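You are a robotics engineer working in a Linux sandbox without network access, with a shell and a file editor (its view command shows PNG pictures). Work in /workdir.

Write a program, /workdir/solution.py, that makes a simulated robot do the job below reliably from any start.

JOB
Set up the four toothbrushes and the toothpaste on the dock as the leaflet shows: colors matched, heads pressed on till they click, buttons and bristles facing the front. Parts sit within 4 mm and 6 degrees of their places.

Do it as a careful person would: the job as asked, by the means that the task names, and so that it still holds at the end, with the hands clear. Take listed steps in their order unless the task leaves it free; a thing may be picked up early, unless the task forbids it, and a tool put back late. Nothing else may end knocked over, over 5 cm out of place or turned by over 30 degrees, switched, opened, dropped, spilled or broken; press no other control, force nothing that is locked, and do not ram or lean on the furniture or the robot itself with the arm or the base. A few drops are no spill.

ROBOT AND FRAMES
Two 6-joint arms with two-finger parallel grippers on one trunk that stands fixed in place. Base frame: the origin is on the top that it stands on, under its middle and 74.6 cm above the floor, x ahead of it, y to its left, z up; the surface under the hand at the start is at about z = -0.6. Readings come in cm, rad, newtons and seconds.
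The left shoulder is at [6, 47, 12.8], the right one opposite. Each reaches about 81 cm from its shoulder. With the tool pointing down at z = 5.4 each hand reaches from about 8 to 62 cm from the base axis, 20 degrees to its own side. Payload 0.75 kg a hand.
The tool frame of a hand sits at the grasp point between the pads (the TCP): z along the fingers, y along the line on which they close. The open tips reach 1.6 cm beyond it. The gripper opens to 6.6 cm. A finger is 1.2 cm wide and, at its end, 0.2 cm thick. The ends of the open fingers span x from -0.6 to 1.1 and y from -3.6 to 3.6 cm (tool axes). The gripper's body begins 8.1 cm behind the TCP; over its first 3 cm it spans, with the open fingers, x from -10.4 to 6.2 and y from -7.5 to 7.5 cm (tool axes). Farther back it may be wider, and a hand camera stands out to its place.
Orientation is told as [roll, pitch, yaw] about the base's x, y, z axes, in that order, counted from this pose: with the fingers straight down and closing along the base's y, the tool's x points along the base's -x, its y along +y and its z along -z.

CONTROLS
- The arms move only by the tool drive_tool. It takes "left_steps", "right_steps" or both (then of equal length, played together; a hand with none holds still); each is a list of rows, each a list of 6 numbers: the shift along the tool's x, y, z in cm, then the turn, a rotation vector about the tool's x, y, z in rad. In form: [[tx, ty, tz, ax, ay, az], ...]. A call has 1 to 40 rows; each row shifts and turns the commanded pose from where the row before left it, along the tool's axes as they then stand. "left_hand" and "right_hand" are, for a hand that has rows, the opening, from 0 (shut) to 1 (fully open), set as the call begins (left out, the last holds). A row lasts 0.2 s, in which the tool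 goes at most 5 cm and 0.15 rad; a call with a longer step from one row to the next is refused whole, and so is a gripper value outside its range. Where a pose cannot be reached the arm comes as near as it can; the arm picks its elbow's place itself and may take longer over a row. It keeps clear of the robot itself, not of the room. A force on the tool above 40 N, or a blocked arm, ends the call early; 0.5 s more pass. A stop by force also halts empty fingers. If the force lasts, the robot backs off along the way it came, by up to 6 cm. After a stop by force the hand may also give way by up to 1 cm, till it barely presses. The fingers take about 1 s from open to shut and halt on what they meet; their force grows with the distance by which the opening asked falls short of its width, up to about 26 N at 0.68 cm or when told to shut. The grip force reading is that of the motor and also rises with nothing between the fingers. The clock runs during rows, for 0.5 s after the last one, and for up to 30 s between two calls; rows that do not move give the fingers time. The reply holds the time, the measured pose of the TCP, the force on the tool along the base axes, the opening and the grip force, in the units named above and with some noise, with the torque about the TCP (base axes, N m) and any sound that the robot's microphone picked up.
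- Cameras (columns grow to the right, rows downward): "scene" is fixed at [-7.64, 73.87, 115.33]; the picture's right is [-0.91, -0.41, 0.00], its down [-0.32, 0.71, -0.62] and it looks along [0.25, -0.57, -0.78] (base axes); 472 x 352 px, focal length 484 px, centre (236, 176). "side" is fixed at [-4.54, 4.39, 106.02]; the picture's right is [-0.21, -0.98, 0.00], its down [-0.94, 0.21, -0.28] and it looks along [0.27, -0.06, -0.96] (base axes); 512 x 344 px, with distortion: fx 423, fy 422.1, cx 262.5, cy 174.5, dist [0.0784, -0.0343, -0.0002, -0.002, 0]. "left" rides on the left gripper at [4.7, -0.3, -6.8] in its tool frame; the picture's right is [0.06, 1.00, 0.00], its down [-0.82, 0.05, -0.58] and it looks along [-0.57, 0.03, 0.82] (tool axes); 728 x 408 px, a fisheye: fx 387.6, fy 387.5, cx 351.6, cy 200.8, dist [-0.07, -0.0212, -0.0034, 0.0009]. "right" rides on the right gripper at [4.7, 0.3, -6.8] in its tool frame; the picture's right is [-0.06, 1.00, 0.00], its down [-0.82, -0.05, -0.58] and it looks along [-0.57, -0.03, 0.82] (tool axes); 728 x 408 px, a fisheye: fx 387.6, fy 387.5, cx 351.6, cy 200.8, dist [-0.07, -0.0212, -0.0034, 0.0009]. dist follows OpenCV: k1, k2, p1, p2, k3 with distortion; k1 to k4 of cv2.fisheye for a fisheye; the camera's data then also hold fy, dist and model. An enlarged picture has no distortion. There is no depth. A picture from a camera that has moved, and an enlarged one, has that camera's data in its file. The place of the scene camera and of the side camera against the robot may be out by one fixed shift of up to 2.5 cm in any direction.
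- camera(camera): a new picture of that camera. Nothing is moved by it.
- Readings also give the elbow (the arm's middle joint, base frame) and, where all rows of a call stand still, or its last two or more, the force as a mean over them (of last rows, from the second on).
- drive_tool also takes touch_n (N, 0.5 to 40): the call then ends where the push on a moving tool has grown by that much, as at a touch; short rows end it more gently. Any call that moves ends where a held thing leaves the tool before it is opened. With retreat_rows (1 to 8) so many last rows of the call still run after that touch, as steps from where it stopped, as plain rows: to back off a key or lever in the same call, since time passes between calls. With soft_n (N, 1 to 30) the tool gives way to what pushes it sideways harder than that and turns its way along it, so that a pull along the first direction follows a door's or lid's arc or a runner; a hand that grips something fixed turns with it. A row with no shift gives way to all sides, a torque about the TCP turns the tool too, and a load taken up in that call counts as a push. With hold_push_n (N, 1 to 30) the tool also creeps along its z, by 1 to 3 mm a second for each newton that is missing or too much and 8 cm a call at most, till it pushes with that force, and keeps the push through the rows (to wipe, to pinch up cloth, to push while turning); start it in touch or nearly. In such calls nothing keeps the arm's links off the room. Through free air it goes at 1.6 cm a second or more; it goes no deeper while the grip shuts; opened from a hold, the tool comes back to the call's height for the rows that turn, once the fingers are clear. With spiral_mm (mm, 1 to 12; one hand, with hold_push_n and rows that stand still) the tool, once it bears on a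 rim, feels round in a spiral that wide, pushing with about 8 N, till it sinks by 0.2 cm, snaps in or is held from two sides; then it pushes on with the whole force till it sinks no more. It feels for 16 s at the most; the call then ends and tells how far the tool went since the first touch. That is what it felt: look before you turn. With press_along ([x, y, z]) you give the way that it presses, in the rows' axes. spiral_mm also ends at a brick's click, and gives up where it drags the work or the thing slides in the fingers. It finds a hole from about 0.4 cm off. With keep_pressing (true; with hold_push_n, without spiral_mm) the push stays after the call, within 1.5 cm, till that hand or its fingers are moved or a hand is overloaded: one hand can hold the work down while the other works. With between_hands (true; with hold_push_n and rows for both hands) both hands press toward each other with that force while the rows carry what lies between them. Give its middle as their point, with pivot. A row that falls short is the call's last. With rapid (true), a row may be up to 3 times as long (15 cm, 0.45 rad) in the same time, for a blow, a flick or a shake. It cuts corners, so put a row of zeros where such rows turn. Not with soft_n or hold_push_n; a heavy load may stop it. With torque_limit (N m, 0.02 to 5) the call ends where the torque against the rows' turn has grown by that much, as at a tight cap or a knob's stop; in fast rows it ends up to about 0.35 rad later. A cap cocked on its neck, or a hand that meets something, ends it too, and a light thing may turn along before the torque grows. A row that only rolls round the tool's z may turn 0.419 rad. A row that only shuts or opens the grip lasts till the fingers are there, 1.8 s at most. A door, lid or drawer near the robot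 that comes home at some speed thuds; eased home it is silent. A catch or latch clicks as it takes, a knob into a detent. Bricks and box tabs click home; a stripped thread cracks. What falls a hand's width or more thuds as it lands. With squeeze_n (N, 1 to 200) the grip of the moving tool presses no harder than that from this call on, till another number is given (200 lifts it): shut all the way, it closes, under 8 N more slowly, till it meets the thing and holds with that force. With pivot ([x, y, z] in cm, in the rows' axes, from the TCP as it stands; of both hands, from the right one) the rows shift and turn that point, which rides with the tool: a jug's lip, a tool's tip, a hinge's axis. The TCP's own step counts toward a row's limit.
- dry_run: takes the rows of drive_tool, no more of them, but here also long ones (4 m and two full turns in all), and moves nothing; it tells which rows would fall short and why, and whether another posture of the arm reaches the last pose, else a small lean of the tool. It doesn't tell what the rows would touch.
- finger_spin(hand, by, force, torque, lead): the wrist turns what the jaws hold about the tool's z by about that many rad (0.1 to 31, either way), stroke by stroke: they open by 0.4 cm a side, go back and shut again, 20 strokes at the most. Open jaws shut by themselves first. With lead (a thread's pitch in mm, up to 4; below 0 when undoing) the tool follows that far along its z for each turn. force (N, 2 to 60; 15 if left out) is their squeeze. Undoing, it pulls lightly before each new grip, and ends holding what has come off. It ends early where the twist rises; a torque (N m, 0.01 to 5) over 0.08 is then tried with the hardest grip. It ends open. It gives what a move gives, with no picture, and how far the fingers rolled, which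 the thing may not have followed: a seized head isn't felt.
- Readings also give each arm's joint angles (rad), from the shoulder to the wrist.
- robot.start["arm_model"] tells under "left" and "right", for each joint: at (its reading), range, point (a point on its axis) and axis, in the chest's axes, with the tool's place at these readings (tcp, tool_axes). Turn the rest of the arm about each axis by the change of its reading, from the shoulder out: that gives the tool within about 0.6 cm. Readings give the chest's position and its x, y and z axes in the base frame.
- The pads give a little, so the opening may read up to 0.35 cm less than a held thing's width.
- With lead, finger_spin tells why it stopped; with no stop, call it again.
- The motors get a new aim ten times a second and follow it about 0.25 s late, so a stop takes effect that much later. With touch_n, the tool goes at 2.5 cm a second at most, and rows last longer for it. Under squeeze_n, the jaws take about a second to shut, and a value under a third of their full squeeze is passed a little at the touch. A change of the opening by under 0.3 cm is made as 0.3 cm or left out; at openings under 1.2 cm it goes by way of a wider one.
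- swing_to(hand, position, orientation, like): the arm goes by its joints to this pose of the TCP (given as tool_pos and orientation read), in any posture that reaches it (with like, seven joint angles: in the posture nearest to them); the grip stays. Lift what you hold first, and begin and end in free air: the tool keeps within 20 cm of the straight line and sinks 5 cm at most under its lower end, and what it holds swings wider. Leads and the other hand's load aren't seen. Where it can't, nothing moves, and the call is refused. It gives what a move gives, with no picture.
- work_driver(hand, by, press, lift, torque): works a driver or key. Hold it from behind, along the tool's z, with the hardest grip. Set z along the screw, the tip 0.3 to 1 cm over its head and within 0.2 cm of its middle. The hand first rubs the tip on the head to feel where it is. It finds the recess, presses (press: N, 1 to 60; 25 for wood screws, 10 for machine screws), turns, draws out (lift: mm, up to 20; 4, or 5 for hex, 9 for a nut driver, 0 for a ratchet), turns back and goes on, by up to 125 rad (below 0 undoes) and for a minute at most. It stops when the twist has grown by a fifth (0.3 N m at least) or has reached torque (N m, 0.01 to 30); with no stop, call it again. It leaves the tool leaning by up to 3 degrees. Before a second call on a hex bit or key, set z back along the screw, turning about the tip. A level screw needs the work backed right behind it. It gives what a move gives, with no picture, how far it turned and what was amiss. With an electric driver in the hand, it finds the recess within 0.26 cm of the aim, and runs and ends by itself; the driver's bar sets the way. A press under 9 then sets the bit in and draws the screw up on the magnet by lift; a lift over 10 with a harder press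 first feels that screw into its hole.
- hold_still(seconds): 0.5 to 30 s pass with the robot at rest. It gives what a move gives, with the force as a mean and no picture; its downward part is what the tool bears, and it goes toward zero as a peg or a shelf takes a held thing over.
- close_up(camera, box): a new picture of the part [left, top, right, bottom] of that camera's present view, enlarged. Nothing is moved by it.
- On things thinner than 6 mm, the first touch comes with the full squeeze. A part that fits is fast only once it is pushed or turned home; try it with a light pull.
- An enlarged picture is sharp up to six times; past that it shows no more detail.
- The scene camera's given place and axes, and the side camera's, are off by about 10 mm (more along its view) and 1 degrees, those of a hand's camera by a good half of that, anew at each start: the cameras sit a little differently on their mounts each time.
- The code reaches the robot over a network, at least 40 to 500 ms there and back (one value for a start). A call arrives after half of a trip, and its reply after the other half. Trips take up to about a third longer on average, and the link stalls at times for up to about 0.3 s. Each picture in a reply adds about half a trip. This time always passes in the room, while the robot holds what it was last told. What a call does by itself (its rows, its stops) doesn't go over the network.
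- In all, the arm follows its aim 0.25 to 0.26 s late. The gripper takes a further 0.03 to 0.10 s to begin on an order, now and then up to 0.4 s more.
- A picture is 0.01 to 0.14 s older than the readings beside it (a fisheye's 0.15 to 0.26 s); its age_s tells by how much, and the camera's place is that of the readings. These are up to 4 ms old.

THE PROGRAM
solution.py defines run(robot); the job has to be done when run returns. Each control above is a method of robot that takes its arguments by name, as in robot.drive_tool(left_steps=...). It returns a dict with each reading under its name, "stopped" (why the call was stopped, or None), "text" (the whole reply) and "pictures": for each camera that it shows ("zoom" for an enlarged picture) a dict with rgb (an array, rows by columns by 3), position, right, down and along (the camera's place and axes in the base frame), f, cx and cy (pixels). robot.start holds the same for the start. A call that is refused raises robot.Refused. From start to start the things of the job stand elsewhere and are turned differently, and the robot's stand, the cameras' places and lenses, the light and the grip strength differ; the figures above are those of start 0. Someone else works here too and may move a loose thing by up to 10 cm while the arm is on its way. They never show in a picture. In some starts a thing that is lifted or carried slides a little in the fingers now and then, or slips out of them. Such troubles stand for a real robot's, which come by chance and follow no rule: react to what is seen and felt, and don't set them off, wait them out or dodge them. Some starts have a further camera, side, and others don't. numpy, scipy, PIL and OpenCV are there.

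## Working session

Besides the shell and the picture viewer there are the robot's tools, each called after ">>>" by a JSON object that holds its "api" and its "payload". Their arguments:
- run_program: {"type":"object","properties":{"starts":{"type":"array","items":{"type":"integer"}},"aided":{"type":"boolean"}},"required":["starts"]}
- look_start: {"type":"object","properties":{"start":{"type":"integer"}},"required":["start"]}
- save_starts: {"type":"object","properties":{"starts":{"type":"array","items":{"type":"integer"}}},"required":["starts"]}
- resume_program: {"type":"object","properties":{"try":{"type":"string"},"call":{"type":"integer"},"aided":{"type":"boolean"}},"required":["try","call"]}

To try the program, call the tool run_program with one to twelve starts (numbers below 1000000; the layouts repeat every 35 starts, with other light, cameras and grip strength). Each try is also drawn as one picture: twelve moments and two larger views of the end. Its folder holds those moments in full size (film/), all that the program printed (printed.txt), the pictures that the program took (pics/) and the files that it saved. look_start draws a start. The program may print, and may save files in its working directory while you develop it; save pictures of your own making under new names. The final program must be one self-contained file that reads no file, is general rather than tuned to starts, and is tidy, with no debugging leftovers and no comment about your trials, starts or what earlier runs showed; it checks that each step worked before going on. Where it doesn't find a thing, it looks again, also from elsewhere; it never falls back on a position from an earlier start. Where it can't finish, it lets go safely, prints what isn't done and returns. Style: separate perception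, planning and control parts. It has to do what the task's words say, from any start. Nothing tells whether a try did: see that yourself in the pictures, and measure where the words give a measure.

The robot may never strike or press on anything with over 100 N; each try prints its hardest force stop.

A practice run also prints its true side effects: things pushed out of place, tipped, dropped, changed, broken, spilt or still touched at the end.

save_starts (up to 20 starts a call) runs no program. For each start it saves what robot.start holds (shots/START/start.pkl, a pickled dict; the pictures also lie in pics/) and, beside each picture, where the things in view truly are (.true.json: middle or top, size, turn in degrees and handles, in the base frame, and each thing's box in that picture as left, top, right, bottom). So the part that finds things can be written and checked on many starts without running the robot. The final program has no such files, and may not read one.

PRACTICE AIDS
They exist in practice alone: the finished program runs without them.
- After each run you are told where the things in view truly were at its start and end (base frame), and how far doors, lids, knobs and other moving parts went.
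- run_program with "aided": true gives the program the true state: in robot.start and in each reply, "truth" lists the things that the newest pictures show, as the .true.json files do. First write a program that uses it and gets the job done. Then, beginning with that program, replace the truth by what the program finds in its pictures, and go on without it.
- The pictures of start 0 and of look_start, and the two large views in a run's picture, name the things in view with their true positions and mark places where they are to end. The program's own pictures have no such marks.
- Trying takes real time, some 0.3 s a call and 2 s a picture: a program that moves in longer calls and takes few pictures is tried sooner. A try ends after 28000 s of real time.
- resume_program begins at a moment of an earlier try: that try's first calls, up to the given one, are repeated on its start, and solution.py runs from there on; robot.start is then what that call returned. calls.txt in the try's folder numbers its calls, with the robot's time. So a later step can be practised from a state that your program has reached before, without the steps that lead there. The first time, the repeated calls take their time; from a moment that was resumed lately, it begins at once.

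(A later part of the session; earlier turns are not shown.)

```bash
cd /workdir; cat src/80_job.py
```

```text
# ======================================================================================
# The robot at its table: moving about and looking
# ======================================================================================

ABOVE_ALL = 19.0


class Cell:
    """Moves the arms safely and keeps the scene up to date."""

    REST = np.array([0, -0.7, 1.7, 0, 1.7, 0])

    def __init__(self, robot):
        self.arms = {side: Arm(robot, side) for side in SIDES}
        self.scene = Scene({side: arm.nominal.base[:3, 3] for side, arm in self.arms.items()})

    @property
    def holder(self):
        return next((arm for arm in self.arms.values() if arm.load), None)

    def space(self, arm, balls=None, without=()):
        """An arm's room; while a thing's place is uncertain, the hand has to stay above all."""
        other = SIDES[1 - SIDES.index(arm.side)]
        solids = self.scene.solids(without) + [(PARKED_ARM, self.scene.bases[other]), self.scene.backdrop()]
        return Space(arm.true, solids, arm.balls() if balls is None else balls, ABOVE_ALL * bool(self.scene.uncertain()))

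    def screens(self, without):
        """The solids that hide other things, an opaque load among them."""
        loads = [(arm.load.shape, arm.load_pose) for arm in self.arms.values() if arm.load and arm.load.shape is not COVER]
        return self.scene.screens(without) + loads

    def travel(self, arm, q):
        if not in_range(q):
            raise Setback(f'the {arm.side} arm cannot reach there')
        if np.abs(q - arm.q).max() > 0.01:
            for other in self.arms.values():
                if other is not arm:
                    self.park(other)
            arm.follow(self.space(arm).path(arm.q, q), 0.8 if arm.load else 1)

    def park(self, arm):
        if np.abs(arm.q - self.REST).max() > 0.1:
            arm.follow(self.space(arm).path(arm.q, self.REST))

    def open_wide(self, arm):
        """Take empty fingers out of their camera's way."""
        if not arm.load and arm.width < 6 and self.space(arm, hand_balls(FULL_OPENING)).room(arm.q[None])[0] > 1:
            arm.grip(FULL_OPENING)

    def wake(self):
        """Lift both hands over everything and draw them back."""
        for arm in self.arms.values():
            arm.take_aim()
            arm.grip(FULL_OPENING)
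            inward = (arm.true.base - arm.tool)[:3, 3] * [1, 1, 0]
            rise = max(30 - arm.tool[2, 3], 1)
            arm.slide(shift(unit(inward) * max(norm(inward) - 30, 0) + [0, 0, rise]) @ arm.tool, pace=1)

    def calibrate(self):
        """Sight the dock from many sides with each hand, to learn where the hands and cameras truly are.

        Returns the views that were taken."""
        calibration = Calibration({side: arm.nominal for side, arm in self.arms.items()})
        dock, taken, hint = self.scene.dock, [], np.array([31.0, 4, 0])
        plate = DOCK.probes[:, :2].reshape(-1, 3)
        for side, arm in self.arms.items():
            sightings, whites = calibration.sightings[side], []
            for attempt in range(40):
                if dock.pose is None:
                    targets = hint + RANDOM.normal(0, min(1.5 * attempt, 9), (1, 3)) * [1, 1, 0]
                    q = vantages(self.space(arm), targets, (36, 42), (40, 88))
                    cost = arm.true.camera(q)[:, 2, 2] - 3 * arm.sees(q, around(targets, 12)).mean(1)
                else:
                    q = vantages(self.space(arm), dock.middle[None], (26, 40), (40, 88))
                    cost = (0.5 * norm(q - arm.q) - 25 * arm.sees(q, apply(dock.pose, plate)).mean(1)
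                            - np.linalg.slogdet(calibration.doubt(side, q) + calibration.NOISE)[1])
                try:
                    self.travel(arm, q[cheapest(cost + RANDOM.normal(0, 0.3 * (attempt - len(sightings)), len(q)))])
                except Setback:
                    continue
                view = arm.look(breadth=0.74)
                taken.append((view, arm, arm.q))
                fits = [find_large([view], dock, slack=(1.1, 0.06))] if len(sightings) < 3 else []
                if dock.pose is not None:
                    doubt = calibration.doubt(side, arm.q) + 9 * calibration.NOISE
                    fits.append(fit_shape([view], DOCK, dock.pose, doubt, tries=80))
                fit = max(fits, key=lambda fit: fit.score)
                LOG('cal', side, len(q), fit.score, fit.shown)
                if fit.good(0.5):
                    hint = fit.pose[:3, 3]
                if fit.score > 0.65 and fit.shown > (0.9 if len(sightings) < 3 else 0.6):
                    calibration.add_dock(side, arm.q, view, fit)
                    whites.extend(view.pixels_at(apply(fit.pose, plate)))
                    if len(sightings) == 9:
                        calibration.add_fingertips(side, [view for view, _, _ in taken[-9:]])
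                    dock.pose = calibration.dock_pose() if any(calibration.sightings.values()) else None
                    for each in self.arms.values():
                        each.true = calibration.kinematics(each.side)
                if len(sightings) == 9:
                    arm.white[:] = np.median(whites, 0)
                    break
            else:
                raise Setback('the dock was not found')
        for view, arm, q in taken:
            view.place(arm.true.camera(q))
        LOG('state', calibration.state, 'cost', (calibration.misfits(calibration.state) ** 2).sum() / 2)
        return [view for view, _, _ in taken]

    def search(self, views=()):
        """Look from ever new places, first where the missing things are likeliest, till all are found."""
        scene, views = self.scene, deque(views, 12)
        points = np.pad(grid(*WORK_AREA, 4), ((0, 0), (0, 1)), constant_values=2)
        seen = np.zeros(len(points))
        for count in range(100):
            for thing in scene.missing():
                if thing.support is None and views:
                    fit = find_large(views, thing, scene.screens())
                    LOG('large', thing.name, fit.score, fit.shown)
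                    if fit.score > 0.5 and fit.shown > 0.5:
                        scene.set_down(thing, fit.pose)
                elif count % 10 == 0 and thing.lost_near_seat:
                    with suppress(Setback):
                        self.examine(thing.support)
                        self.look_on_seat(thing)
            if not scene.uncertain():
                return
            worth = 0.2 ** seen * sum(np.exp(-norm(points - [30, 0, 0]) / 30) if thing.last_place is None else
                                      np.exp(-norm((points - thing.last_place)[:, :2]) / 9) for thing in scene.missing())
            with suppress(Setback):
                arm = self.overlook(points, worth)
                views.append(arm.look())
                seen += (arm.sees(arm.q[None], points)[0] * sharpness(points, views[-1].eye)
                         * np.where(hidden(views[-1].eye, points, scene.screens()), 0.5, 1))
                SHOW('search', views[-1], (TRAY, scene.tray.pose), (LEAFLET, scene.leaflet.pose))
                if all(thing in scene.parts for thing in scene.missing()):
                    self.confirm(arm)
                    self.spot(arm, views[-1])
        raise Stuck('not found: ' + ', '.join(thing.name for thing in scene.uncertain()))

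    def look_on_seat(self, part):
        """See from low down whether a part is on its seat, and how deep."""
        corners = apply(part.goal, part.shape.corners)
        arm = self.sight(part, corners, degrees=(62, 90))
        self.open_wide(arm)
        view = arm.look(around(corners, 1.5))
        fit = fit_on_seat(view, part, self.scene.screens([part])) if self.fit_seat(view, part, 0.2) else NO_FIT
        LOG('  on seat', part.name, fit.score, fit.shown, fit.pose is not None and (to_twist(inverse(part.goal) @ fit.pose), DEV.compare(part, fit.pose)), 'elev %.0f' % (np.arcsin(unit(view.eye - corners.mean(0))[2]) / DEG))
        SHOW('refit', view, (part.shape, fit.pose))
        if fit.good(0.4) and part.colour in ('clear', colour_of(view, part.shape, fit.pose)):
            part.pose = fit.pose
        else:
            part.lose(corners.mean(0))

    def fit_seat(self, view, part, slack):
        """Update the pose of a part's support from what a view shows of it near the seat; return whether it did."""
        support = part.support
        stack = [other for other in self.scene.parts if other is part or other.support is support and support.shape is HANDLE]
        doubt = spread(support.pose, shift(part.mouth.mean(0)), slack, [0.004, 0.004, slack / 15 * (support.shape is DOCK)])
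        fit = fit_shape([view], SEATS[part.shape], support.pose, doubt, self.screens(stack + [support]))
        LOG('  seat', fit.score, fit.shown, ((fit.pose - part.support.pose) @ part.seat @ up(HANDLING[part.shape].gate[0]))[:3, 3], 'tilt %.1f' % (tilt_of(fit.pose) / DEG), 'eye', view.eye - part.goal[:3, 3])
        SHOW('hold', view, (part.shape, None), (SEATS[part.shape], fit.pose))
        if fit.good(0.08):
            support.pose = fit.pose
        return fit.good(0.08)

    def overlook(self, points, worth):
        """Bring a camera to where it sees the points that are worth most, and glimpsed parts anew; return its arm."""
        glimpsed = [part for part in self.scene.parts if part.glimpse is not None]
        sides = np.vstack([0 * points] + [part.glimpse for part in glimpsed])
        points = np.vstack([points] + [part.middle for part in glimpsed])
        worth = np.r_[worth / (worth.sum() or 1), np.full(len(glimpsed), 0.03)]
        options = []
        for arm in self.arms.values():
            q = vantages(self.space(arm), RANDOM.choice(points, 200, p=worth / worth.sum()), (28, 42), (45, 75))
            eyes = arm.true.camera(q)[:, None, :3, 3]
            ways = unit(eyes - points)
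            anew = ((ways * sides).sum(2) < 0.93) & (ways[..., 2] * norm(sides) < 0.92)
            gain = (arm.sees(q, points) * sharpness(points, eyes) * anew) @ worth
            options += zip(gain * RANDOM.uniform(0.9, 1, len(q)) * (1 - 0.1 * norm(q - arm.q)), [arm] * len(q), q)
        _, arm, q = options[cheapest(np.array([-option[0] for option in options]))[0]]
        self.travel(arm, q)
        self.open_wide(arm)
        return arm

    def confirm(self, arm):
        """Keep or drop the glimpsed parts that a camera now sees from another side."""
        eye = arm.true.camera(arm.q)[:3, 3]
        for part in self.scene.parts:
            if (part.glimpse is not None and unit(eye - part.middle) @ part.glimpse < 0.96
                    and not end_on(part.shape, part.pose, eye) and arm.sees(arm.q[None], part.corners).mean() > 0.6):
                view = arm.look(around(part.corners, 1))
                fit = fit_again(view, part, self.scene.screens([part]), 0.5, 0.3)
                LOG('  confirm', part.name, fit.score, fit.shown, (fit.pose - part.pose)[:3, 3], DEV.compare(part, fit.pose))
                SHOW('confirm', view, (part.shape, fit.pose))
                if fit.good(0.5):
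                    part.pose, part.glimpse = fit.pose, None
                elif fit.shown > 0.6:
                    part.lose(part.last_place)

    def spot(self, arm, view):
        """Look closely wherever a view may show a missing part, and note the parts that are there."""
        scene = self.scene
        for shape in (PASTE, HANDLE, RING, HEAD, COVER):
            kind = [part for part in scene.parts if part.shape is shape and not part.held and not part.done]
            for pose, cov in guesses(view, scene, shape):
                if (all(part.pose is not None for part in kind) or end_on(shape, pose, view.eye)
                        or overlaps(shape, pose, scene.solids([scene.tray]))):
                    continue
                rough = fit_shape([view], shape, pose, cov, scene.screens(), tries=16)
                if rough.score < (0.42 if shape is COVER and tilt_of(pose) < 1 else 0.52) or rough.shown < 0.65:
                    continue
                close = arm.look(around(apply(rough.pose, shape.corners), 0.5))
                fit = fit_shape([close], shape, surfaced(shape, rough.pose, view.eye), cov / 2, scene.screens())
                colour = colour_of(close, shape, fit.pose) if fit.good(0.65) else None
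                LOG('  guess', shape.name, tilt_of(pose) > 1, rough.score, fit.score, fit.shown, colour, fit.pose[:3, 3])
                SHOW('guess %s %.2f' % (shape.name, fit.score), close, (shape, fit.pose))
                alike = [part for part in kind if part.colour == colour]
                if alike and not overlaps(shape, fit.pose, scene.solids([scene.tray])):
                    part = min(alike, key=lambda part: part.pose is not None)
                    part.pose, part.front_known = surfaced(shape, fit.pose, view.eye), False
                    part.glimpse = unit(view.eye - part.middle)

    def sight(self, thing, points, side=UPWARD, degrees=(0, 180), near=None):
        """Bring a camera to where it sees points of a thing well, if it can from so many degrees off one side;
        return its arm.  A hand with a load does this itself, and close to the posture `near`."""
        middle, screens, options = points.mean(0), self.scene.screens([thing]), []
        for arm in [self.holder] if self.holder else self.arms.values():
            first, space = arm.q if near is None else near, self.space(arm)
            q = np.vstack([first, vantages(space, middle[None], (16, 28), (15, 85)) if near is None else stand_offs(space, near)])
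            eyes = arm.true.camera(q)[:, :3, 3]
            off = np.arccos(unit(eyes - middle) @ unit(side)) / DEG
            cost = ((0.4 if near is None else 2) * norm(q - first) + 8 * (1 - arm.sees(q, points).mean(1))
                    + 0.15 * np.maximum(norm(eyes - middle) - 22, 0) + 0.09 * np.abs(off - np.clip(off, *degrees)))
            options += [(cost[index] + 8 * hidden(eyes[index], points, screens).mean(), arm, q[index])
                        for index in np.argsort(cost)[:30]]
        _, arm, q = min(options, key=lambda option: option[0])
        self.travel(arm, q)
        return arm

    def refit(self, view, thing, slack=0.3):
        """Update a thing's pose from a view, if it shows there; it is lost if it plainly does not."""
        fit = fit_again(view, thing, self.screens([thing]), slack)
        LOG('  refit', thing.name, fit.score, fit.shown, (fit.pose - thing.pose)[:3, 3], 'tilt %.1f' % (tilt_of(fit.pose) / DEG), DEV.compare(thing, fit.pose))
        SHOW('refit', view, (thing.shape, fit.pose))
        if fit.good(0.25):
            thing.pose = fit.pose
        elif fit.score < 0.3 and fit.shown > 0.7 and not thing.done:
            thing.lose(thing.middle)
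        return fit.good(0.25)

    def examine(self, thing):
        """Make sure that a thing, and all that is near it, still is where it was."""
        side, degrees = UPWARD, (25, 48) if tilt_of(thing.pose) < 1 else (0, 25)
        for _ in range(3):
            arm = self.sight(thing, thing.corners, side, degrees)
            self.open_wide(arm)
            nearby = [other for other in self.scene.parts + [self.scene.tray]
                      if other is not thing and other.pose is not None and not other.done
                      and other.shape.distance(apply(inverse(other.pose), thing.middle[None]), 20)[0] < 10]
            if nearby:
                view = arm.look(around(np.vstack([other.corners for other in nearby]), 1))
                for other in nearby:
                    self.refit(view, other)
            if self.refit(arm.look(around(thing.corners, 1)), thing, 0.5):
                return
            if thing.pose is None:
                break
            side, degrees = np.r_[unit(RANDOM.normal(size=2)), 1], (0, 20)
        else:
            thing.lose(thing.middle)
        raise Setback(f'the {thing.name} is not where it was')

    def find_open_end(self, cover):
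        """Look at a lying cover from above and from both ends, to tell which way round it is."""
        ways, scores = [copy(cover), copy(cover)], np.zeros(2)
        ways[1].pose = cover.pose @ up(COVER.height) @ turn(0, np.pi)
        for sign in (0, 1, -1):
            arm = self.sight(cover, cover.corners, sign * cover.pose[:3, 2] + 0.9 * UPWARD, (0, 10))
            view = arm.look(around(cover.corners, 1))
            scores += [fit_again(view, way, self.scene.screens(), 0.3).score for way in ways]
            LOG('  ends', scores, unit(view.eye - cover.middle) @ cover.pose[:3, 2])
            SHOW('ends', view, (COVER, cover.pose))
        cover.pose = ways[np.argmax(scores)].pose

    def find_front(self, part):
        """Turn a handle's or head's pose to where its button or bristles are, as far as they can be seen."""
        shape, stands = part.shape, tilt_of(part.pose) < 1
        evidence, last_eye = np.zeros(len(TURNS)), np.zeros(3)
        for attempt in range(5 if stands else 1):
            side, degrees = UPWARD, (25 * stands, 70)
            if stands and (attempt or part.front_known):
                side, degrees = (0.45 if shape is HANDLE else 2.2) * UPWARD - part.pose[:3, 1], (0, 30)
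            arm = self.sight(part, around(apply(part.pose, FRONTS[shape][0]), 0.8), side, degrees)
            view = arm.look(part.corners)
            if norm(view.eye - last_eye) < 1:
                return
            if not self.refit(view, part, 0.15):
                self.examine(part)
                continue
            last_eye = view.eye
            evidence += front_evidence(view, shape, part.colour, part.pose)
            best = np.argmax(evidence + 0.01 * sum(np.roll(evidence, index) for index in range(-8, 9)))
            found = evidence[best] > 0.25
            LOG('  front', attempt, best, evidence[best], evidence[0])
            elsewhere = found and 1 < best < len(TURNS) - 1 and (attempt or evidence[0] < 0.75 * evidence[best])
            if not part.front_known or evidence[0] < -0.5 or elsewhere:
                part.pose, evidence, part.front_known = part.pose @ TURNS[best], np.roll(evidence, -best), False
            angle = fine_turn(view, shape, part.pose, self.scene.screens([part])) if found else None
            if angle is not None:
                part.pose, part.front_known = part.pose @ turn(2, angle), True
                LOG('  fine', angle / DEG, DEV.compare(part, part.pose))
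                return
```

```bash
cd /workdir; cat src/35_search.py src/37_detect.py src/55_grasps.py
```

```text
def standing(count=1):
    """Upright stances, evenly turned."""
    return turn(2, np.arange(count) * 2 * np.pi / count)


TURNS = standing(36)


def lying(shape, count, tilt=np.pi / 2):
    """Stances of a slender thing on its side, with its middle over the origin."""
    foot = shape.radius(0) * np.sin(tilt)
    return standing(count) @ shift([-shape.height / 2 * np.sin(tilt), 0, foot]) @ turn(1, tilt)


def stances_of(shape):
    """The ways a thing may rest: lists of stances, each with how far it may be shifted and turned from them."""
    if shape in (DOCK, TRAY):
        return [(standing(72)[:36], [0.6, 0.6, 0.1], [0.003, 0.003, 0.04])]
    if shape is LEAFLET:
        return [(standing(120)[65:115] @ LEAFLET_LEAN, [0.8, 0.8, 0.1], [0.02, 0.02, 0.03])]
    if shape is RING:
        return [(np.array([up(0), up(0.6)]), 0.25, [0.05, 0.05, 0.001])]
    erect = (standing(), [0.3, 0.3, 0.15], [0.01, 0.01, 0.001])
    if shape is HEAD:
        flat = lying(HEAD, 36, 94 * DEG)
        return [erect, (np.vstack([flat, up(0.6) @ flat]), 0.35, 0.12)]
    return [erect, (lying(shape, 48), [0.4, 0.4, 0.3], 0.07)]


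def peaks(scores, stances, places, count, least):
    """Poses at the highest scores (by stance and place) that lie apart."""
    best, poses = scores.max(0), []
    while len(poses) < count and best.max(initial=0) > least:
        place = np.argmax(best)
        poses.append(shift(places[place]) @ stances[np.argmax(scores[:, place])])
        best[norm(places - places[place]) < 1.8] = 0
    return poses


def scan_contrast(views, thing, stances, places, count):
    """The likeliest poses of a large thing: where its colour shows on its probes and not beside them."""
    total, shown = np.zeros((2, len(stances), len(places)), np.float32)
    for view in views:
        near = np.flatnonzero((np.abs(view.project(places) - view.size / 2) < 0.58 * view.size).all(1))
        origins = apply(view.back, places[near]).T.astype(np.float32)
        cue = np.where(view.free > 0, view.cue(thing.colour), np.float32(-1))
        for index, stance in enumerate(stances):
            probes = (thing.shape.probes @ (view.back @ stance)[:3, :3].T).astype(np.float32)
            values = cue.take(view.cells(*(probes.T[..., None] + origins[:, None, None])))
            seen = values.min(0) >= 0
            total[index, near] += (np.clip(4 * (values[:2].min(0) - values[2:].max(0)), 0, 1) * seen).mean(0)
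            shown[index, near] += seen.mean(0)
    return peaks(total / (shown + 0.7), stances, places, count, 0.1)


def outline_match(view, grain, samples, stance, places):
    """How well the picture's edges run along the outline of a round part, in one stance at each of the places.

    `samples` are points and tangents of the outline as seen from the part's front."""
    axis = (view.back @ stance)[:3, 2].astype(np.float32)
    origins = apply(view.back, places + stance[:3, 3]).astype(np.float32)
    across = unit(np.cross(origins, axis))
    frames = np.stack([across, np.cross(axis, across), np.broadcast_to(axis, across.shape), origins]).transpose(2, 0, 1)
    x, y, z = np.c_[samples[:, :3], np.ones(len(samples))].astype(np.float32) @ frames
    dx, dy, dz = samples[:, 3:6].astype(np.float32) @ frames[:, :3]
    dx, dy = dx * z - x * dz, dy * z - y * dz
    edges = grain.take(view.cells(x, y, z))
    return ((edges.real * (dx * dx - dy * dy) + edges.imag * 2 * dx * dy) / (dx * dx + dy * dy + 1e-9)).mean(0)


def scan_outlines(view, grain, shape, stances, places, count):
    """The likeliest poses of a round part, among the given stances at the given places."""
    samples = shape.outline(np.array([0, -20, 35] if tilt_of(stances[0]) < 1 else [0, -35, shape.height / 2]))
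    samples = samples[np.linspace(0, len(samples) - 1, 36).astype(int)]
    middles = apply(view.back, places + (stances[0] @ up(shape.height / 2))[:3, 3])
    busy = cv2.blur(np.abs(grain), (45, 45)) * view.free
    places = places[(busy.take(view.cells(*middles.T)) > 0.2) & (norm(middles) < 52)]
    scores = np.array([outline_match(view, grain, samples, stance, places) for stance in stances])
    return peaks(scores, stances, places, count, 0.45)
def best_views(views, points, screens, count):
    """The views that show the points largest."""
    def merit(view):
        seen = view.shows(points) & ~hidden(view.eye, points, screens)
        return seen.mean() ** 2 * view.f / norm(points.mean(0) - view.eye)

    merits = np.array([merit(view) for view in views])
    return [views[index] for index in np.argsort(-merits)[:count] if merits[index] > 0.4 * merits.max()]


def find_large(views, thing, screens=(), slack=(0, 0)):
    """The best fit of the dock, the tray or the leaflet; `slack` is what the cameras' height and tilt may be off."""
    (stances, shifts, turns), = stances_of(thing.shape)
    shifts, turns = np.add(shifts, [0, 0, slack[0]]), np.add(turns, [slack[1], slack[1], 0])
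    fits = [NO_FIT]
    for pose in scan_contrast(views, thing, stances, np.pad(grid(*WORK_AREA, 1), ((0, 0), (0, 1))), 3):
        chosen = best_views(views, apply(pose, thing.shape.probes[:, :2].reshape(-1, 3)), screens, 4)
        for start in pose @ standing(1 if thing.shape is LEAFLET else 2):
            fits.append(fit_shape(chosen, thing.shape, start, spread(start, shift(start[:3, 3]), shifts, turns),
                                  screens, tries=80 // max(len(chosen), 1)))
    return max(fits, key=lambda fit: fit.score * (fit.shown > 0.5))


def unexplained_grain(view, scene):
    """The view's edges without those of the things that are known."""
    mask = view.free.copy()
    for shape, pose in scene.solids([scene.tray]):
        corners = apply(pose, shape.hull * [1, shape is not LEAFLET, 1])
        if shape not in (TRUNK, ARM_BASE) and (apply(view.back, corners)[:, 2] > 0).any():
            view.paint(mask, corners, 0, 3)
    return view.grain * mask


def guesses(view, scene, shape):
    """Poses, with their covariances, at which the view may show a missing part of the shape."""
    places = scene.ground(grid(*WORK_AREA, 0.33))
    for solid, pose in scene.solids(scene.things):
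        places = places[solid.distance(apply(inverse(pose), places + 1.8 * UPWARD), 1) > 0.5]
    for stances, shifts, turns in stances_of(shape):
        wanted = sum(part.shape is shape for part in scene.missing())
        if wanted:
            for pose in scan_outlines(view, unexplained_grain(view, scene), shape, stances, places, wanted + 2):
                depth = 0.4 * np.r_[unit(apply(inverse(pose), view.eye[None])[0]), 0, 0, 0]
                yield pose, spread(pose, shift((pose @ up(shape.height / 2))[:3, 3]), shifts, turns) + np.outer(depth, depth)


def overlaps(shape, pose, solids):
    """Whether a part in this pose would stand inside one of the solids."""
    points = apply(pose, on_axis(np.linspace(0.2, 0.8, 5) * shape.height))
    return any((other.distance(apply(inverse(place), points), 1) < 0.15).mean() > 0.3 for other, place in solids)


def end_on(shape, pose, eye):
    """Whether a long part is seen so nearly along its axis that any round thing would pass for it."""
    return shape is not RING and abs(unit(apply(inverse(pose), eye[None])[0])[2]) > 0.95


def colour_of(view, shape, pose):
    """The colour that a part wears, or 'clear' if it shows none."""
    eye = apply(inverse(pose), view.eye[None])[0]
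    angles = np.arctan2(eye[1], eye[0]) + np.linspace(-0.8, 0.8, 9)
    points = apply(pose @ turn(2, angles), np.insert(np.linspace(*BANDS[shape], 5), 1, 0, 1)).reshape(-1, 3)
    tint = np.median(view.tints(view.pixels_at(points)), 0)
    if norm(tint) < (0.45 if shape is COVER else 0.15):
        return 'clear'
    return max(COLOURS + ('teal',), key=lambda colour: tint @ unit(np.array(TINTS[colour])))


def surfaced(shape, pose, eye):
    """A part's pose, drawn toward the eye till its side is out of the table."""
    middle = (pose @ up(shape.height / 2))[:3, 3]
    sunk = max(shape.radius(shape.height / 2) * np.sin(tilt_of(pose)) - middle[2], 0)
    return shift((eye - middle) * sunk / (eye - middle)[2]) @ pose


def fit_again(view, thing, screens, slack, rise=0.12):
    """Fit a thing near where it is known to be; it may be off by `slack` to the sides and by `rise` in height."""
    def fit_from(pose, pivot, more, turns):
        return fit_shape([view], thing.shape, pose, spread(pose, shift(pivot), [slack, slack, rise + more], turns), screens)

    if tilt_of(thing.pose) > 20 * DEG:
        return fit_from(surfaced(thing.shape, thing.pose, view.eye), thing.middle, 0.08 * (thing.shape is not COVER), 0.05)
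    foot = thing.pose[:3, 3]
    erect = shift(foot) @ turn(2, yaw_of(thing.pose))
    if thing.support is None:
        # The tray looks nearly the same both ways round.
        fits = [fit_from(pose, foot, 0, [0.003, 0.003, slack / 15]) for pose in erect @ standing(1 + (thing.shape is TRAY))]
        return fits[-1] if fits[-1].score > fits[0].score + 0.02 else fits[0]
    fit = fit_from(erect, foot, 0, [0.03 if thing.shape is RING else 0.012] * 2 + [1e-4])
    leaning = fit if fit.score > 0.8 else fit_from(thing.pose, foot, 0.28, [0.08, 0.08, 1e-4])
    return leaning if leaning.score > fit.score + 0.1 else fit


def fit_in_hand(view, shape, tool, in_hand, screens):
    """Fit a held part where it was in the hand; only a clearly better fit shows that it has slid or swung."""
    pinch = tool @ shift(PINCH)

    def fit_from(slide, swing, slack):
        pose = pinch @ turn(1, swing) @ shift(-PINCH) @ in_hand @ up(slide)
        return fit_shape([view], shape, pose, spread(pose, pinch, [slack, 0.05, slack], [0.02, 0.3 * slack, 0.02]), screens)

    def merit(fit):
        pinched = shape.distance(apply(inverse(fit.pose) @ tool, PINCH[None]), 1)[0] < 0.6
        return fit.score * (pinched and fit.shown > max(0.6 * unmoved.shown, 0.2))

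    unmoved = fit_from(0, 0, 0.12)
    if unmoved.score > 0.75:
        return unmoved
    moved = max((fit_from(slide * shape.height, swing, 0.35) for slide in (0.07, 0, -0.07, -0.14, -0.21)
                 for swing in (-0.5, -0.25, 0, 0.25, 0.5)), key=merit)
    return moved if merit(moved) > max(unmoved.score + 0.12, 0.58) else unmoved


def fit_on_seat(view, part, screens):
    """Fit a part on its seat, where it may have stuck on its way down."""
    poses = part.goal @ shift(on_axis([0, 0.5, 1, 1.5]))
    fits = [fit_shape([view], part.shape, pose, spread(pose, pose, [0.1, 0.1, 0.25], [0.015, 0.015, 1e-4]), screens)
            for pose in poses]
    return max(fits, key=lambda fit: fit.score)
BACK_OFF = np.array([2.6, 0, -6.5])


def tool_poses(heights, pitches, flips):
    """Poses of the tool in the frame of a part that it holds."""
    return shift(on_axis(heights)) @ turn(1, (90 + pitches) * DEG) @ turn(2, np.pi * flips) @ shift(-PINCH)


class Handling:
    """How a kind of part is handled.

    A hold is (height on the part, pitch of the fingers toward its foot in degrees, cost), with the camera on the
    side of the foot or, if `flipped`, of the top.  Just to get the part out of a tight spot, it may be taken with
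    any pitch at the heights `waists`.  The fingers come with `opening` and meet the part at about `width`.
    `rise` is how far the part slides onto its seat; it is lined up at the first height of `gate` and is past the
    narrowest place at the second.  Then it is brought to the heights `halts`, and let go at the last."""

    def __init__(self, holds, flipped, waists, opening, width, rise, gate, halts=(0,), squeeze=200):
        heights, pitches, self.costs = np.array(holds + flipped, float).T
        flips = np.arange(len(heights)) >= len(holds)
        self.grasps, self.usual = tool_poses(heights, pitches, flips), ~flips & (pitches > 10)
        heights, pitches, flips = np.reshape(np.meshgrid(waists, np.linspace(-60, 80, 8), [0, 1]), (3, -1))
        self.makeshifts, self.makeshift_costs = tool_poses(heights, pitches, flips), 2 + (pitches / 80) ** 2
        self.opening, self.width, self.squeeze = opening, width, squeeze
        self.rise, self.gate, self.halts = rise, gate, halts


HANDLING = {
    HANDLE: Handling([(6, 25, 0.8), (6, 40, 0.3), (6.2, 52, 0), (10.7, 65, 0.4), (10.7, 78, 0.4)], [(6, 20, 2)],
                     waists=[3.5, 6.5, 10], opening=5.2, width=2.8, rise=2.78, gate=(3.28, 2.36)),
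    RING: Handling([(1.05, 30, 0.6), (1.1, 45, 0.2), (1.12, 60, 0), (1.1, 75, 0), (1, 90, 0)], [],
                   waists=[1.1], opening=4.2, width=2.5, rise=2.83, gate=(1.11, 0.19)),
    HEAD: Handling([(2.5, 15, 0.4), (2.5, 30, 0.3), (3.4, 22, 0.6), (4.2, 22, 0.9), (3, 0, 2), (3.4, -20, 2),
                    (3.4, 45, 0.1), (3.4, 60, 0), (3.4, 75, 0)],
                   [(2.6, 20, 0.4), (3.4, 10, 0.3), (3.4, 28, 0.4), (4.2, 20, 0.4), (3.4, -15, 2)],
                   waists=[2, 3.4, 4.8], opening=2.3, width=0.9, rise=2.13, gate=(2.63, 1.71), halts=[1.6]),
    COVER: Handling([(2.6, 28, 0.9), (3.2, 45, 0.5), (4.2, 58, 0.2), (5.5, 70, 0), (6.5, 80, 0)], [(4.2, 10, 2)],
                    waists=[1.6, 4.2, 6.6], opening=4.3, width=2.5, rise=7.6, gate=(8.1, 6.95), halts=[2.7, 1.1], squeeze=14),
    PASTE: Handling([(6, 25, 0.8), (6, 40, 0.3), (7, 52, 0), (10.5, 65, 0.3), (11, 78, 0.3)], [(6, 10, 2)],
                    waists=[4, 7, 10.5], opening=5.8, width=3.5, rise=2.78, gate=(3.28, 2.36))}


def efforts(space, tools, rise):
    """How awkward it is to reach the tool poses, to back off from them and to rise from them; inf if impossible."""
    poses = np.stack([tools @ shift(BACK_OFF), tools @ shift(BACK_OFF / 2), tools, up(rise) @ tools], -3)
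    q = space.kinematics.angles(poses)
    usable = in_range(q).all(-1) & (np.abs(np.diff(q, axis=-2)).max((-1, -2), initial=0) < 0.9)
    result = np.full(usable.shape, np.inf)
    if usable.any():
        q = q[usable].reshape(-1, 6)
        free = space.clearances(q)[1] + 0.15
        free[:, :len(space.balls)] /= np.clip(0.37 - 0.12 * space.balls[:, 2], 0.2, 1)  # the fingertips need least room
        leeway, slack = free.min(1), np.minimum(q - JOINT_LOW, JOINT_HIGH - q).min(1)
        cost = np.where((leeway > 0.25) & (slack > 0.02), 0.5 / np.maximum(leeway, 0.25) ** 2 + 0.05 / slack, np.inf)
        result[usable] = cost.reshape(-1, 4).max(1)
    return result


def misgivings(part, tools):
    """Costs of tool poses for each arm that keep a failed way of taking a part from being tried again and again."""
    tips = apply(tools, TIPS[None])
    return (RANDOM.uniform(0, 0.05 + 0.5 * min(part.setbacks, 4), tools.shape[:-2] + (len(SIDES),))
            + sum(3 * np.exp(-norm(tips - place) / 0.6) for place in part.fumbles))


class Route:
    """The cheapest ways to bring a part to its goal: directly, or by standing it down to take it anew.

    `stations` are the poses where it may stand, the goal first; at each it may have any of the TURNS."""

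    STOPOVER, DETOUR = 3.0, 10.0

    def __init__(self, shape, spaces, stations):
        self.handling, self.spaces = HANDLING[shape], spaces
        self.poses = stations[:, None] @ TURNS
        tools = self.poses[:, :, None] @ self.handling.grasps
        effort = np.stack([efforts(space, tools, self.handling.rise + 2.5) for space in spaces.values()], -1)
        count = len(TURNS)
        # By station, turn of the part, turn of the grasp on the part, hold and arm.
        effort = effort[:, (np.arange(count)[:, None] + np.arange(count)) % count] + self.handling.costs[:, None] / 2
        left_to_turn = np.abs(wrap(np.arange(count) * 2 * np.pi / count)) * (shape in FRONTS)
        self.from_station = np.full(self.poses.shape[:2], np.inf)
        self.from_station[0] = 1.5 * (left_to_turn > 0) + 0.8 * left_to_turn
        for _ in range(3):
            self.from_hand = (effort + self.from_station[..., None, None, None]).min((0, 1))
            self.from_station[1:] = self.STOPOVER + (effort[1:] + self.from_hand).min((2, 3, 4))

    def grasps(self, pose, ground, anyhow=False):
        """Tool poses for the part in a pose, and the route's cost by each with each arm.

        `ground` tells what is beneath points.  With `anyhow`, makeshift holds and a hand that leans sideways count too."""
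        handling, lies = self.handling, tilt_of(pose) > 1
        holds, onward = handling.grasps, np.minimum(self.from_hand, self.DETOUR) + handling.costs[:, None] / 2
        if anyhow:
            holds = np.vstack([holds, handling.makeshifts])
            onward = np.hstack([onward, 0 * onward[:, :1] + self.DETOUR + handling.makeshift_costs[:, None]])
        roll = wrap(np.arctan2(pose[2, 1], pose[2, 0]) * len(TURNS)) / len(TURNS) * lies
        # The closing fingers line up a part that lies a little askew between them.
        skews = np.array([0, -10, 10, -20, 20] if lies else [0])[:, None, None] * DEG
        tools = pose @ turn(2, roll) @ TURNS[:, None] @ holds
        pinches = shift(apply(tools, PINCH[None])[..., 0, :])
        tools = pinches @ turn(2, skews) @ inverse(pinches) @ tools
        tips = apply(tools, np.vstack([hull[:4] for opening in (0, handling.opening + 0.2) for hull in finger_hulls(opening)[:2]]))
        depth = (ground(tips.reshape(-1, 3)).reshape(tips.shape) - tips)[..., 2].max(-1)
        lift, slant = np.maximum(depth + 0.1, 0), tools[..., 2, 1]
        tools[..., :3, 3] += lift[..., None] * (UPWARD - LEVEL * slant[..., None] * tools[..., :3, 1])
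        usable = (np.abs(slant) < (0.36 if anyhow or not lies else 0.06)) & (lift < 1.1)
        cost = np.full(usable.shape + (len(self.spaces),), np.inf)
        cost[usable] = np.stack([efforts(space, tools[usable], 3.5) for space in self.spaces.values()], -1)
        return tools, cost + onward + (25 * skews ** 2 + 50 * lies * slant ** 2 + 15 * np.maximum(lift - 0.55, 0) ** 2)[..., None]

    def pick(self, part, ground, anyhow):
        """The cost, the arm and the tool pose of the best grasp."""
        tools, cost = self.grasps(part.pose, ground, anyhow)
        best = cheapest(cost + misgivings(part, tools))
        return cost[best], list(self.spaces)[best[3]], tools[best[:3]]

    def place(self, side, in_hand, stances, ground, aside):
        """Whether the best place for the part that an arm holds is its goal, and the part's pose there.

        A part that cannot be stood up from this grasp is laid down in one of the `stances`, but handier."""
        space = self.spaces[side]
        cost = self.from_station + efforts(space, self.poses @ inverse(in_hand), self.handling.rise + 2.5)
        seen_end_on = abs(unit(PINCH - space.kinematics.mount[:3, 3]) @ in_hand[:3, 2]) > 0.91
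        if aside or seen_end_on:
            cost[0] = np.inf
        if cost.min() < self.DETOUR + self.STOPOVER:
            best = cheapest(cost)
            return best[0] == 0, self.poses[best]
        for stance in stances:
            poses = self.poses[1:, ::4] @ stance
            cost = efforts(space, up(0.2) @ poses @ inverse(in_hand), 2)
            usable = np.isfinite(cost)
            if usable.any():
                cost[usable] += [min(self.grasps(pose, ground)[1].min(), 99) for pose in poses[usable]]
                return False, poses[cheapest(cost)]
        raise Setback('there is no place to put the load')


def plan_twist(spaces, part, angle):
    """The arm and tool pose with which to turn a standing part by an angle, and how much of it this grasp can do."""
    handling = HANDLING[part.shape]
    tools = part.pose @ TURNS[:, None] @ handling.grasps[handling.usual]
    effort = np.stack([efforts(space, tools, -0.9 * handling.halts[-1]) for space in spaces.values()], -1)
    effort += handling.costs[handling.usual, None]
    step = 2 * np.pi / len(TURNS)
    strokes = np.minimum(np.arange(1, abs(angle) // step + 2) * step, abs(angle))
    worst = np.maximum.accumulate([np.roll(effort, -index * int(np.sign(angle)), 0) for index in range(len(strokes) + 1)])
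    rest = abs(angle) - strokes
    best = cheapest(worst[1:] + (1.5 * (rest > 0) + 2 * rest)[:, None, None, None] + misgivings(part, tools))
    return list(spaces)[best[3]], tools[best[1:3]], np.sign(angle) * strokes[best[0]]


def centred(in_hand):
    """A part's pose in the hand once the closing fingers have brought its axis into their middle plane."""
    in_hand = shift(-PINCH) @ in_hand
    axis = in_hand[:3, 2]
    in_hand = from_twist(np.r_[0, 0, 0, np.cross(axis, unit(axis * [1, 0, 1]))]) @ in_hand
    in_hand[1, 3] = 0
    return shift(PINCH) @ in_hand


def free_spots(scene, count):
    """Poses on the table, in front of the robot and apart from each other, that have the most room round them."""
    places = np.pad(grid((13, -30), (42, 31), 2), ((0, 0), (0, 1)))
    room = np.min([shape.distance(apply(inverse(pose), places + [0, 0, 0.5]), 9) for shape, pose in scene.solids()], 0)
    worth = np.where(room > 3.5, room - 0.15 * np.abs(places[:, 1]), -np.inf)
    spots = []
    while len(spots) < count and np.isfinite(worth).any():
        place = places[np.argmax(worth)]
        spots.append(shift(place))
        worth[norm(places - place) < 9] = -np.inf
    return spots
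```

```bash
cd /workdir; cat src/15_models.py
```

```text
COLOURS = ('blue', 'pink', 'green', 'orange')
SOCKET_X = {'blue': -12.5, 'pink': -6.5, 'green': -0.5, 'orange': 5.5, 'teal': 12.2}
SOCKET_FLOOR, SOCKET_TOP = 1.42, 4.2
HANDLE_SHOULDER, RING_HEIGHT, TRAY_TOP = 12.17, 0.7, 0.8
WORK_AREA = (-6, -68), (66, 58)
LEAFLET_LEAN = turn(0, -32 * DEG)


def on_axis(heights):
    return np.outer(heights, [0, 0, 1.0])


def build_dock():
    shape = Shape('dock')
    for colour, x in SOCKET_X.items():
        outer, inner = (2.285, 1.86) if colour == 'teal' else (1.937, 1.497)
        shape.lathe([(SOCKET_FLOOR, outer), (SOCKET_TOP, outer)], 0.9, 0.5, (x, 0))
        shape.rim(SOCKET_TOP, outer, 20, 0.7, (x, 0)).rim(SOCKET_TOP, inner, 20, 1, (x, 0))
        if colour != 'teal':
            shape.rim(1.62, outer + 0.01, 16, 1, (x, 0)).rim(2.34, outer + 0.01, 16, 1, (x, 0))
    border = [(13.763 * sx + 2.225 * np.cos(angle), 2.256 * sy + 2.225 * np.sin(angle))
              for quarter, (sx, sy) in enumerate([(1, 1), (-1, 1), (-1, -1), (1, -1)])
              for angle in (quarter + np.linspace(0, 1, 5)) * np.pi / 2]
    for z, weight in ((1.376, 1), (0.287, 0.6)):
        shape.line([(x, y, z) for x, y in border + border[:1]], 1.1, weight)
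    for x, y in ((15.9, 2), (13.5, 4.4), (15.1, 3.6)):
        shape.box([-x, -y, 0], [x, y, 1.3])
    shape.probe([(x, 0, 1.5) for x in (-13, -9.5, -3.5, 2.5, 8.7, 13)], 3.2, 6.5, (0, 1, 0))
    return shape.probe([(0, y, 1.5) for y in (-2, 2)], 14.7, 18)


def build_tray():
    shape = Shape('tray').box([-11, -8, 0], [11, 8, TRAY_TOP])
    for z, weight in ((TRAY_TOP, 1), (0.05, 0.4)):
        shape.line([(x, y, z) for x, y in ((11, 8), (-11, 8), (-11, -8), (11, -8), (11, 8))], 1, weight)
    for x in (-8.25, -2.75, 2.75, 8.25):
        shape.lathe([(TRAY_TOP, 0.9), (1.8, 0.9)], 9, at=(x, 5.48)).rim(1.8, 0.9, 12, 1, (x, 5.48))
        shape.lathe([(TRAY_TOP, 0.7), (1.4, 0.7), (1.45, 0.32), (2, 0.32)], 9, at=(x, 0))
        shape.lathe([(TRAY_TOP, 0.25), (2.2, 0.25)], 9, at=(x, -5.5))
    shape.probe([(x, 0, TRAY_TOP) for x in (-9.5, 0, 9.5)], 7, 9.5, (0, 1, 0))
    return shape.probe([(0, y, TRAY_TOP) for y in (-6.5, -3, 3, 6.5)], 10, 12.5)


def build_leaflet():
    shape = Shape('leaflet').box([-21.1, 0, 0], [21.1, 14, 31])
    shape.line([(-21.1, 0, 28), (-21.1, 0, 0.7), (21.1, 0, 0.7), (21.1, 0, 28)], 1)
    ends = [[(x, 0, z), (x, 0, z + 1.5), (1.2 * x, 0, z), (1.3 * x, 0, z)] for x in (-19.8, 19.8) for z in (2, 5)]
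    foot = [[(x, 0, 2.1), (x + 1, 0, 2.4), (x, -1, -0.6), (x + 1, -1.6, -1)] for x in (-19, -10, -2, 8, 18)]
    shape.probes = np.array(ends + foot)
    return shape


def build_handle():
    shape = Shape('handle')
    shape.lathe([(0, 1.44), (3, 1.46), (8.5, 1.455), (10.3, 1.395), (HANDLE_SHOULDER, 1.305)], 0.45)
    shape.lathe([(HANDLE_SHOULDER, 0.556), (12.78, 0.556)], 0.2).lathe([(12.78, 0.24), (14.8, 0.24), (15, 0.12)], 0.2)
    shape.rim(0.05, 1.44, 20, 0.5).rim(2.87, 1.48, 20).rim(3.2, 1.48, 20)
    return shape.rim(HANDLE_SHOULDER, 1.305, 24).rim(12.78, 0.556, 12)


def build_shaft():
    """A handle's upper end."""
    shape = Shape('shaft').lathe([(10.3, 1.395), (HANDLE_SHOULDER, 1.305)], 0.3).rim(HANDLE_SHOULDER, 1.305, 40)
    shape.lathe([(HANDLE_SHOULDER, 0.556), (12.78, 0.556)], 0.15).rim(12.78, 0.556, 32)
    return shape.lathe([(12.78, 0.24), (14.8, 0.24), (15, 0.12)], 0.1)


def build_ring():
    shape = Shape('ring').lathe([(0, 1.3), (0.6, 1.3), (RING_HEIGHT, 1.24)], 0.3)
    return shape.rim(0.02, 1.3, 32).rim(0.6, 1.3, 32, 0.6).rim(0.69, 1.245, 32).rim(0.69, 0.66, 20)


def build_head():
    shape = Shape('head')
    shape.lathe([(0, 0.98), (0.44, 0.985), (2.15, 0.585), (3.98, 0.36), (5.4, 0.333)], 0.18)
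    return shape.rim(0.01, 0.98, 24).rim(0.36, 0.99, 24).box([-0.55, -0.8, 5.4], [0.55, 0.42, 7.6])


def build_cover():
    shape = Shape('cover', 36).lathe([(0, 1.28), (7.87, 1.27), (8.4, 0.497)], 0.35)
    return shape.rim(0, 1.28, 24).rim(0, 1.06, 24).rim(8.4, 0.497, 16).rim(7.87, 1.27, 24, 0.6)


def build_paste():
    shape = Shape('toothpaste')
    shape.lathe([(0, 1.8), (3.57, 1.81), (10.59, 1.815), (13.78, 1.745), (14.2, 1.39)], 0.5)
    shape.rim(0.15, 1.8, 24, 0.5).rim(3.57, 1.82, 24).rim(10.59, 1.82, 24)
    return shape.rim(11.49, 1.8, 24).rim(14.2, 1.39, 24)


def build_guarded():
    """The foot of an arm, as the robot keeps the hand away from it, in the shoulder's frame."""
    shape = Shape('guarded').lathe([(-5, 4.8), (1, 4.8)], 999).box([-20, -2.7, -9], [9.9, 2.7, -4.85])
    for x, y, r in ((4.1, 2.7, 5.8), (1.1, 3, 6.35), (-1.85, 3.3, 6.9)):
        for side in (1, -1):
            shape.lathe([(-9, r), (-4.85, r)], 999, at=(x, side * y))
    return shape


def build_fingertips():
    """The open fingers' edges that their camera sees, in the tool's frame."""
    edge = np.array([[1.592, 4.259, -1.282], [0.767, 3.521, 1.718], [0.767, 3.342, 1.718], [-0.137, 3.281, 1.551],
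                     [-1.265, 3.608, -1.449]])
    return Shape('fingertips').line(edge, 0.1).line(edge * [1, -1, 1], 0.1)


FINGERTIPS = build_fingertips()
DOCK, TRAY, LEAFLET = build_dock(), build_tray(), build_leaflet()
HANDLE, RING, HEAD, COVER, PASTE = build_handle(), build_ring(), build_head(), build_cover(), build_paste()
ROUND = np.linspace(0, 2 * np.pi, 40, endpoint=False)
BUTTON = np.c_[0.55 * np.cos(ROUND), np.full(len(ROUND), -1.53), 7.96 + 0.94 * np.sin(ROUND)]
HANDLE_WITH_BUTTON = build_handle().loop(BUTTON, 1.5)
# The patch that tells a part's front, and the piece that hides it from behind, as corners of convex bodies.
FRONTS = {HANDLE: (BUTTON, np.c_[1.45 * np.cos(ROUND), 1.45 * np.sin(ROUND), np.resize([3, 12], len(ROUND))]),
          HEAD: (box_corners([-0.46, -0.84, 5.52], [0.46, 0, 7.34]), box_corners([-0.52, 0, 5.4], [0.52, 0.4, 7.55]))}
# What shows beneath a part as it is put on: a shape in its support's frame, and the heights over its seat that matter.
SEATS = {HANDLE: DOCK, PASTE: DOCK, RING: build_shaft(), HEAD: build_shaft().mount(RING, HANDLE_SHOULDER),
         COVER: Shape('brush').mount(RING, HANDLE_SHOULDER).mount(HEAD, HANDLE_SHOULDER + RING_HEIGHT)}
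MOUTHS = {HANDLE: [2.8], PASTE: [2.8], RING: [0.8, 1.5], HEAD: [0.3, 1.5], COVER: [2, 6]}
# The band where a part wears its colour, from one (r, z) to another.
BANDS = {HANDLE: [(1.45, 3.6), (1.35, 11.6)], RING: [(0.85, 0.7), (1.3, 0.55)], HEAD: [(0.97, 0.16), (0.97, 0.3)],
         COVER: [(1.27, 1), (1.27, 7)], PASTE: [(1.8, 4), (1.8, 10)]}
TRUNK = Shape('trunk').lathe([(0, 6.3), (5, 6.3), (14, 4), (100, 3)], 999)
ARM_BASE = Shape('arm base').box([-22, -10.2, 0], [10.2, 10.2, 1.2]).lathe([(1, 9), (2.5, 6.5), (17, 6)], 999)
ARM_BASE.box([-19, -5, 0], [0, 5, 6])
GUARDED = build_guarded()
PARKED_ARM = Shape('parked arm').box([-20, -8, 20], [28, 8, 70])
WALL = Shape('wall').box([-150, 21, 0], [150, 99, 99])
BACKDROP = Shape('backdrop').box([-150, 21, 0], [150, 99, 99]).box([-150, 11, 0], [150, 99, 30])


class Thing:
    """A thing on the table: its shape and colour, its pose (None while unknown) and where on what it belongs."""

    def __init__(self, shape, colour, support=None, seat=None):
        self.shape, self.colour, self.support, self.seat = shape, colour, support, seat
        self.name = f'{colour} {shape.name}'
        self.pose = self.last_place = None
        self.glimpse = None  # the direction from which it was seen, as long as that was the only one
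        self.fumbles = []    # where the fingertips were when taking it failed
        self.tries = self.setbacks = 0
        self.held = self.front_known = self.clicked = self.done = False

    def lose(self, place):
        """The thing is no longer where it was, but likely near the given place."""
        self.pose, self.last_place, self.glimpse = None, place, None
        self.held = self.front_known = self.done = False

    @property
    def lost_near_seat(self):
        return (self.last_place is not None and self.support is not None and self.support.pose is not None
                and norm((self.last_place - self.goal[:3, 3])[:2]) < 12)

    @property
    def middle(self):
        return apply(self.pose, self.shape.bounds).mean(0)

    @property
    def corners(self):
        return apply(self.pose, self.shape.corners)

    @property
    def goal(self):
        return self.support.pose @ self.seat

    def over_seat(self, height):
        return (self.goal @ up(height))[:3, 3]

    @property
    def mouth(self):
        """Points round the place where the part goes onto its support."""
        return around(apply(self.goal, on_axis(MOUTHS[self.shape])), 1.4)

    @property
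    def offset(self):
        """The pose as seen from the goal."""
        return inverse(self.goal) @ self.pose

    def sits(self, lift=0.0):
        """Whether it stands on its seat, or leans up to `lift` over it, however it is turned."""
        if self.pose is None or self.support.pose is None:
            return False
        offset, highest = self.offset, lift + (0.5 if self.support.shape is DOCK else 0.25)
        return norm(offset[:2, 3]) < 0.6 and -0.45 < offset[2, 3] < highest and tilt_of(offset) < 0.1 + 0.1 * lift


class Scene:
    """All that is known of the table, whose top is the plane z = 0.  `parts` is in the leaflet's order."""

    def __init__(self, shoulders):
        self.dock, self.tray, self.leaflet = Thing(DOCK, 'white'), Thing(TRAY, 'wood'), Thing(LEAFLET, 'white')
        sockets = {colour: shift([x, 0, SOCKET_FLOOR]) for colour, x in SOCKET_X.items()}
        handles = [Thing(HANDLE, colour, self.dock, sockets[colour]) for colour in COLOURS]
        on_ring = up(HANDLE_SHOULDER + RING_HEIGHT)
        self.steps = [handles,
                      [Thing(RING, handle.colour, handle, up(HANDLE_SHOULDER)) for handle in handles],
                      [Thing(HEAD, handle.colour, handle, on_ring) for handle in handles],
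                      [Thing(COVER, 'clear', handle, on_ring) for handle in handles],
                      [Thing(PASTE, 'teal', self.dock, sockets['teal'])]]
        self.parts = sum(self.steps, [])
        self.things = [self.dock, self.tray, self.leaflet] + self.parts
        self.bases = {side: upright(*shoulder[:2], 0) for side, shoulder in shoulders.items()}

    def missing(self):
        return [thing for thing in self.things if thing.pose is None and not thing.held]

    def uncertain(self):
        """The things that are missing, or were seen from one side only."""
        return self.missing() + [part for part in self.parts if part.glimpse is not None]

    def set_down(self, thing, pose):
        """Note a thing's new pose; what is seated on it has gone along."""
        thing.pose = pose
        for part in self.parts:
            if part.support is thing and part.done:
                self.set_down(part, part.goal)

    def solids(self, without=()):
        """(shape, pose) of all that stands on the table."""
        things = [(thing.shape, thing.pose) for thing in self.things if thing.pose is not None and thing not in without]
        return things + [(TRUNK, np.eye(4))] + [(ARM_BASE, pose) for pose in self.bases.values()]

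    def backdrop(self):
        """(shape, pose) of the wall behind the leaflet or, till that is seen, of all the room that the two may fill."""
        if self.leaflet.pose is None:
            return BACKDROP, upright(28 if self.dock.pose is None else min(self.dock.pose[0, 3] + 8, 41), 0, -np.pi / 2)
        return WALL, upright(*self.leaflet.pose[:2, 3], yaw_of(self.leaflet.pose))

    def screens(self, without=()):
        """The solids that hide other things."""
        return [(shape, pose) for shape, pose in self.solids(without) if shape not in (COVER, TRAY)]

    def ground(self, points):
        """The points (x, y) with the height of what a thing would rest on there."""
        points = np.pad(points[:, :2], ((0, 0), (0, 1)))
        for thing, top in ((self.tray, TRAY_TOP), (self.dock, SOCKET_FLOOR)):
            if thing.pose is not None:
                points[(np.abs(apply(inverse(thing.pose), points)) < thing.shape.bounds[1])[:, :2].all(1), 2] = top
        return points
```

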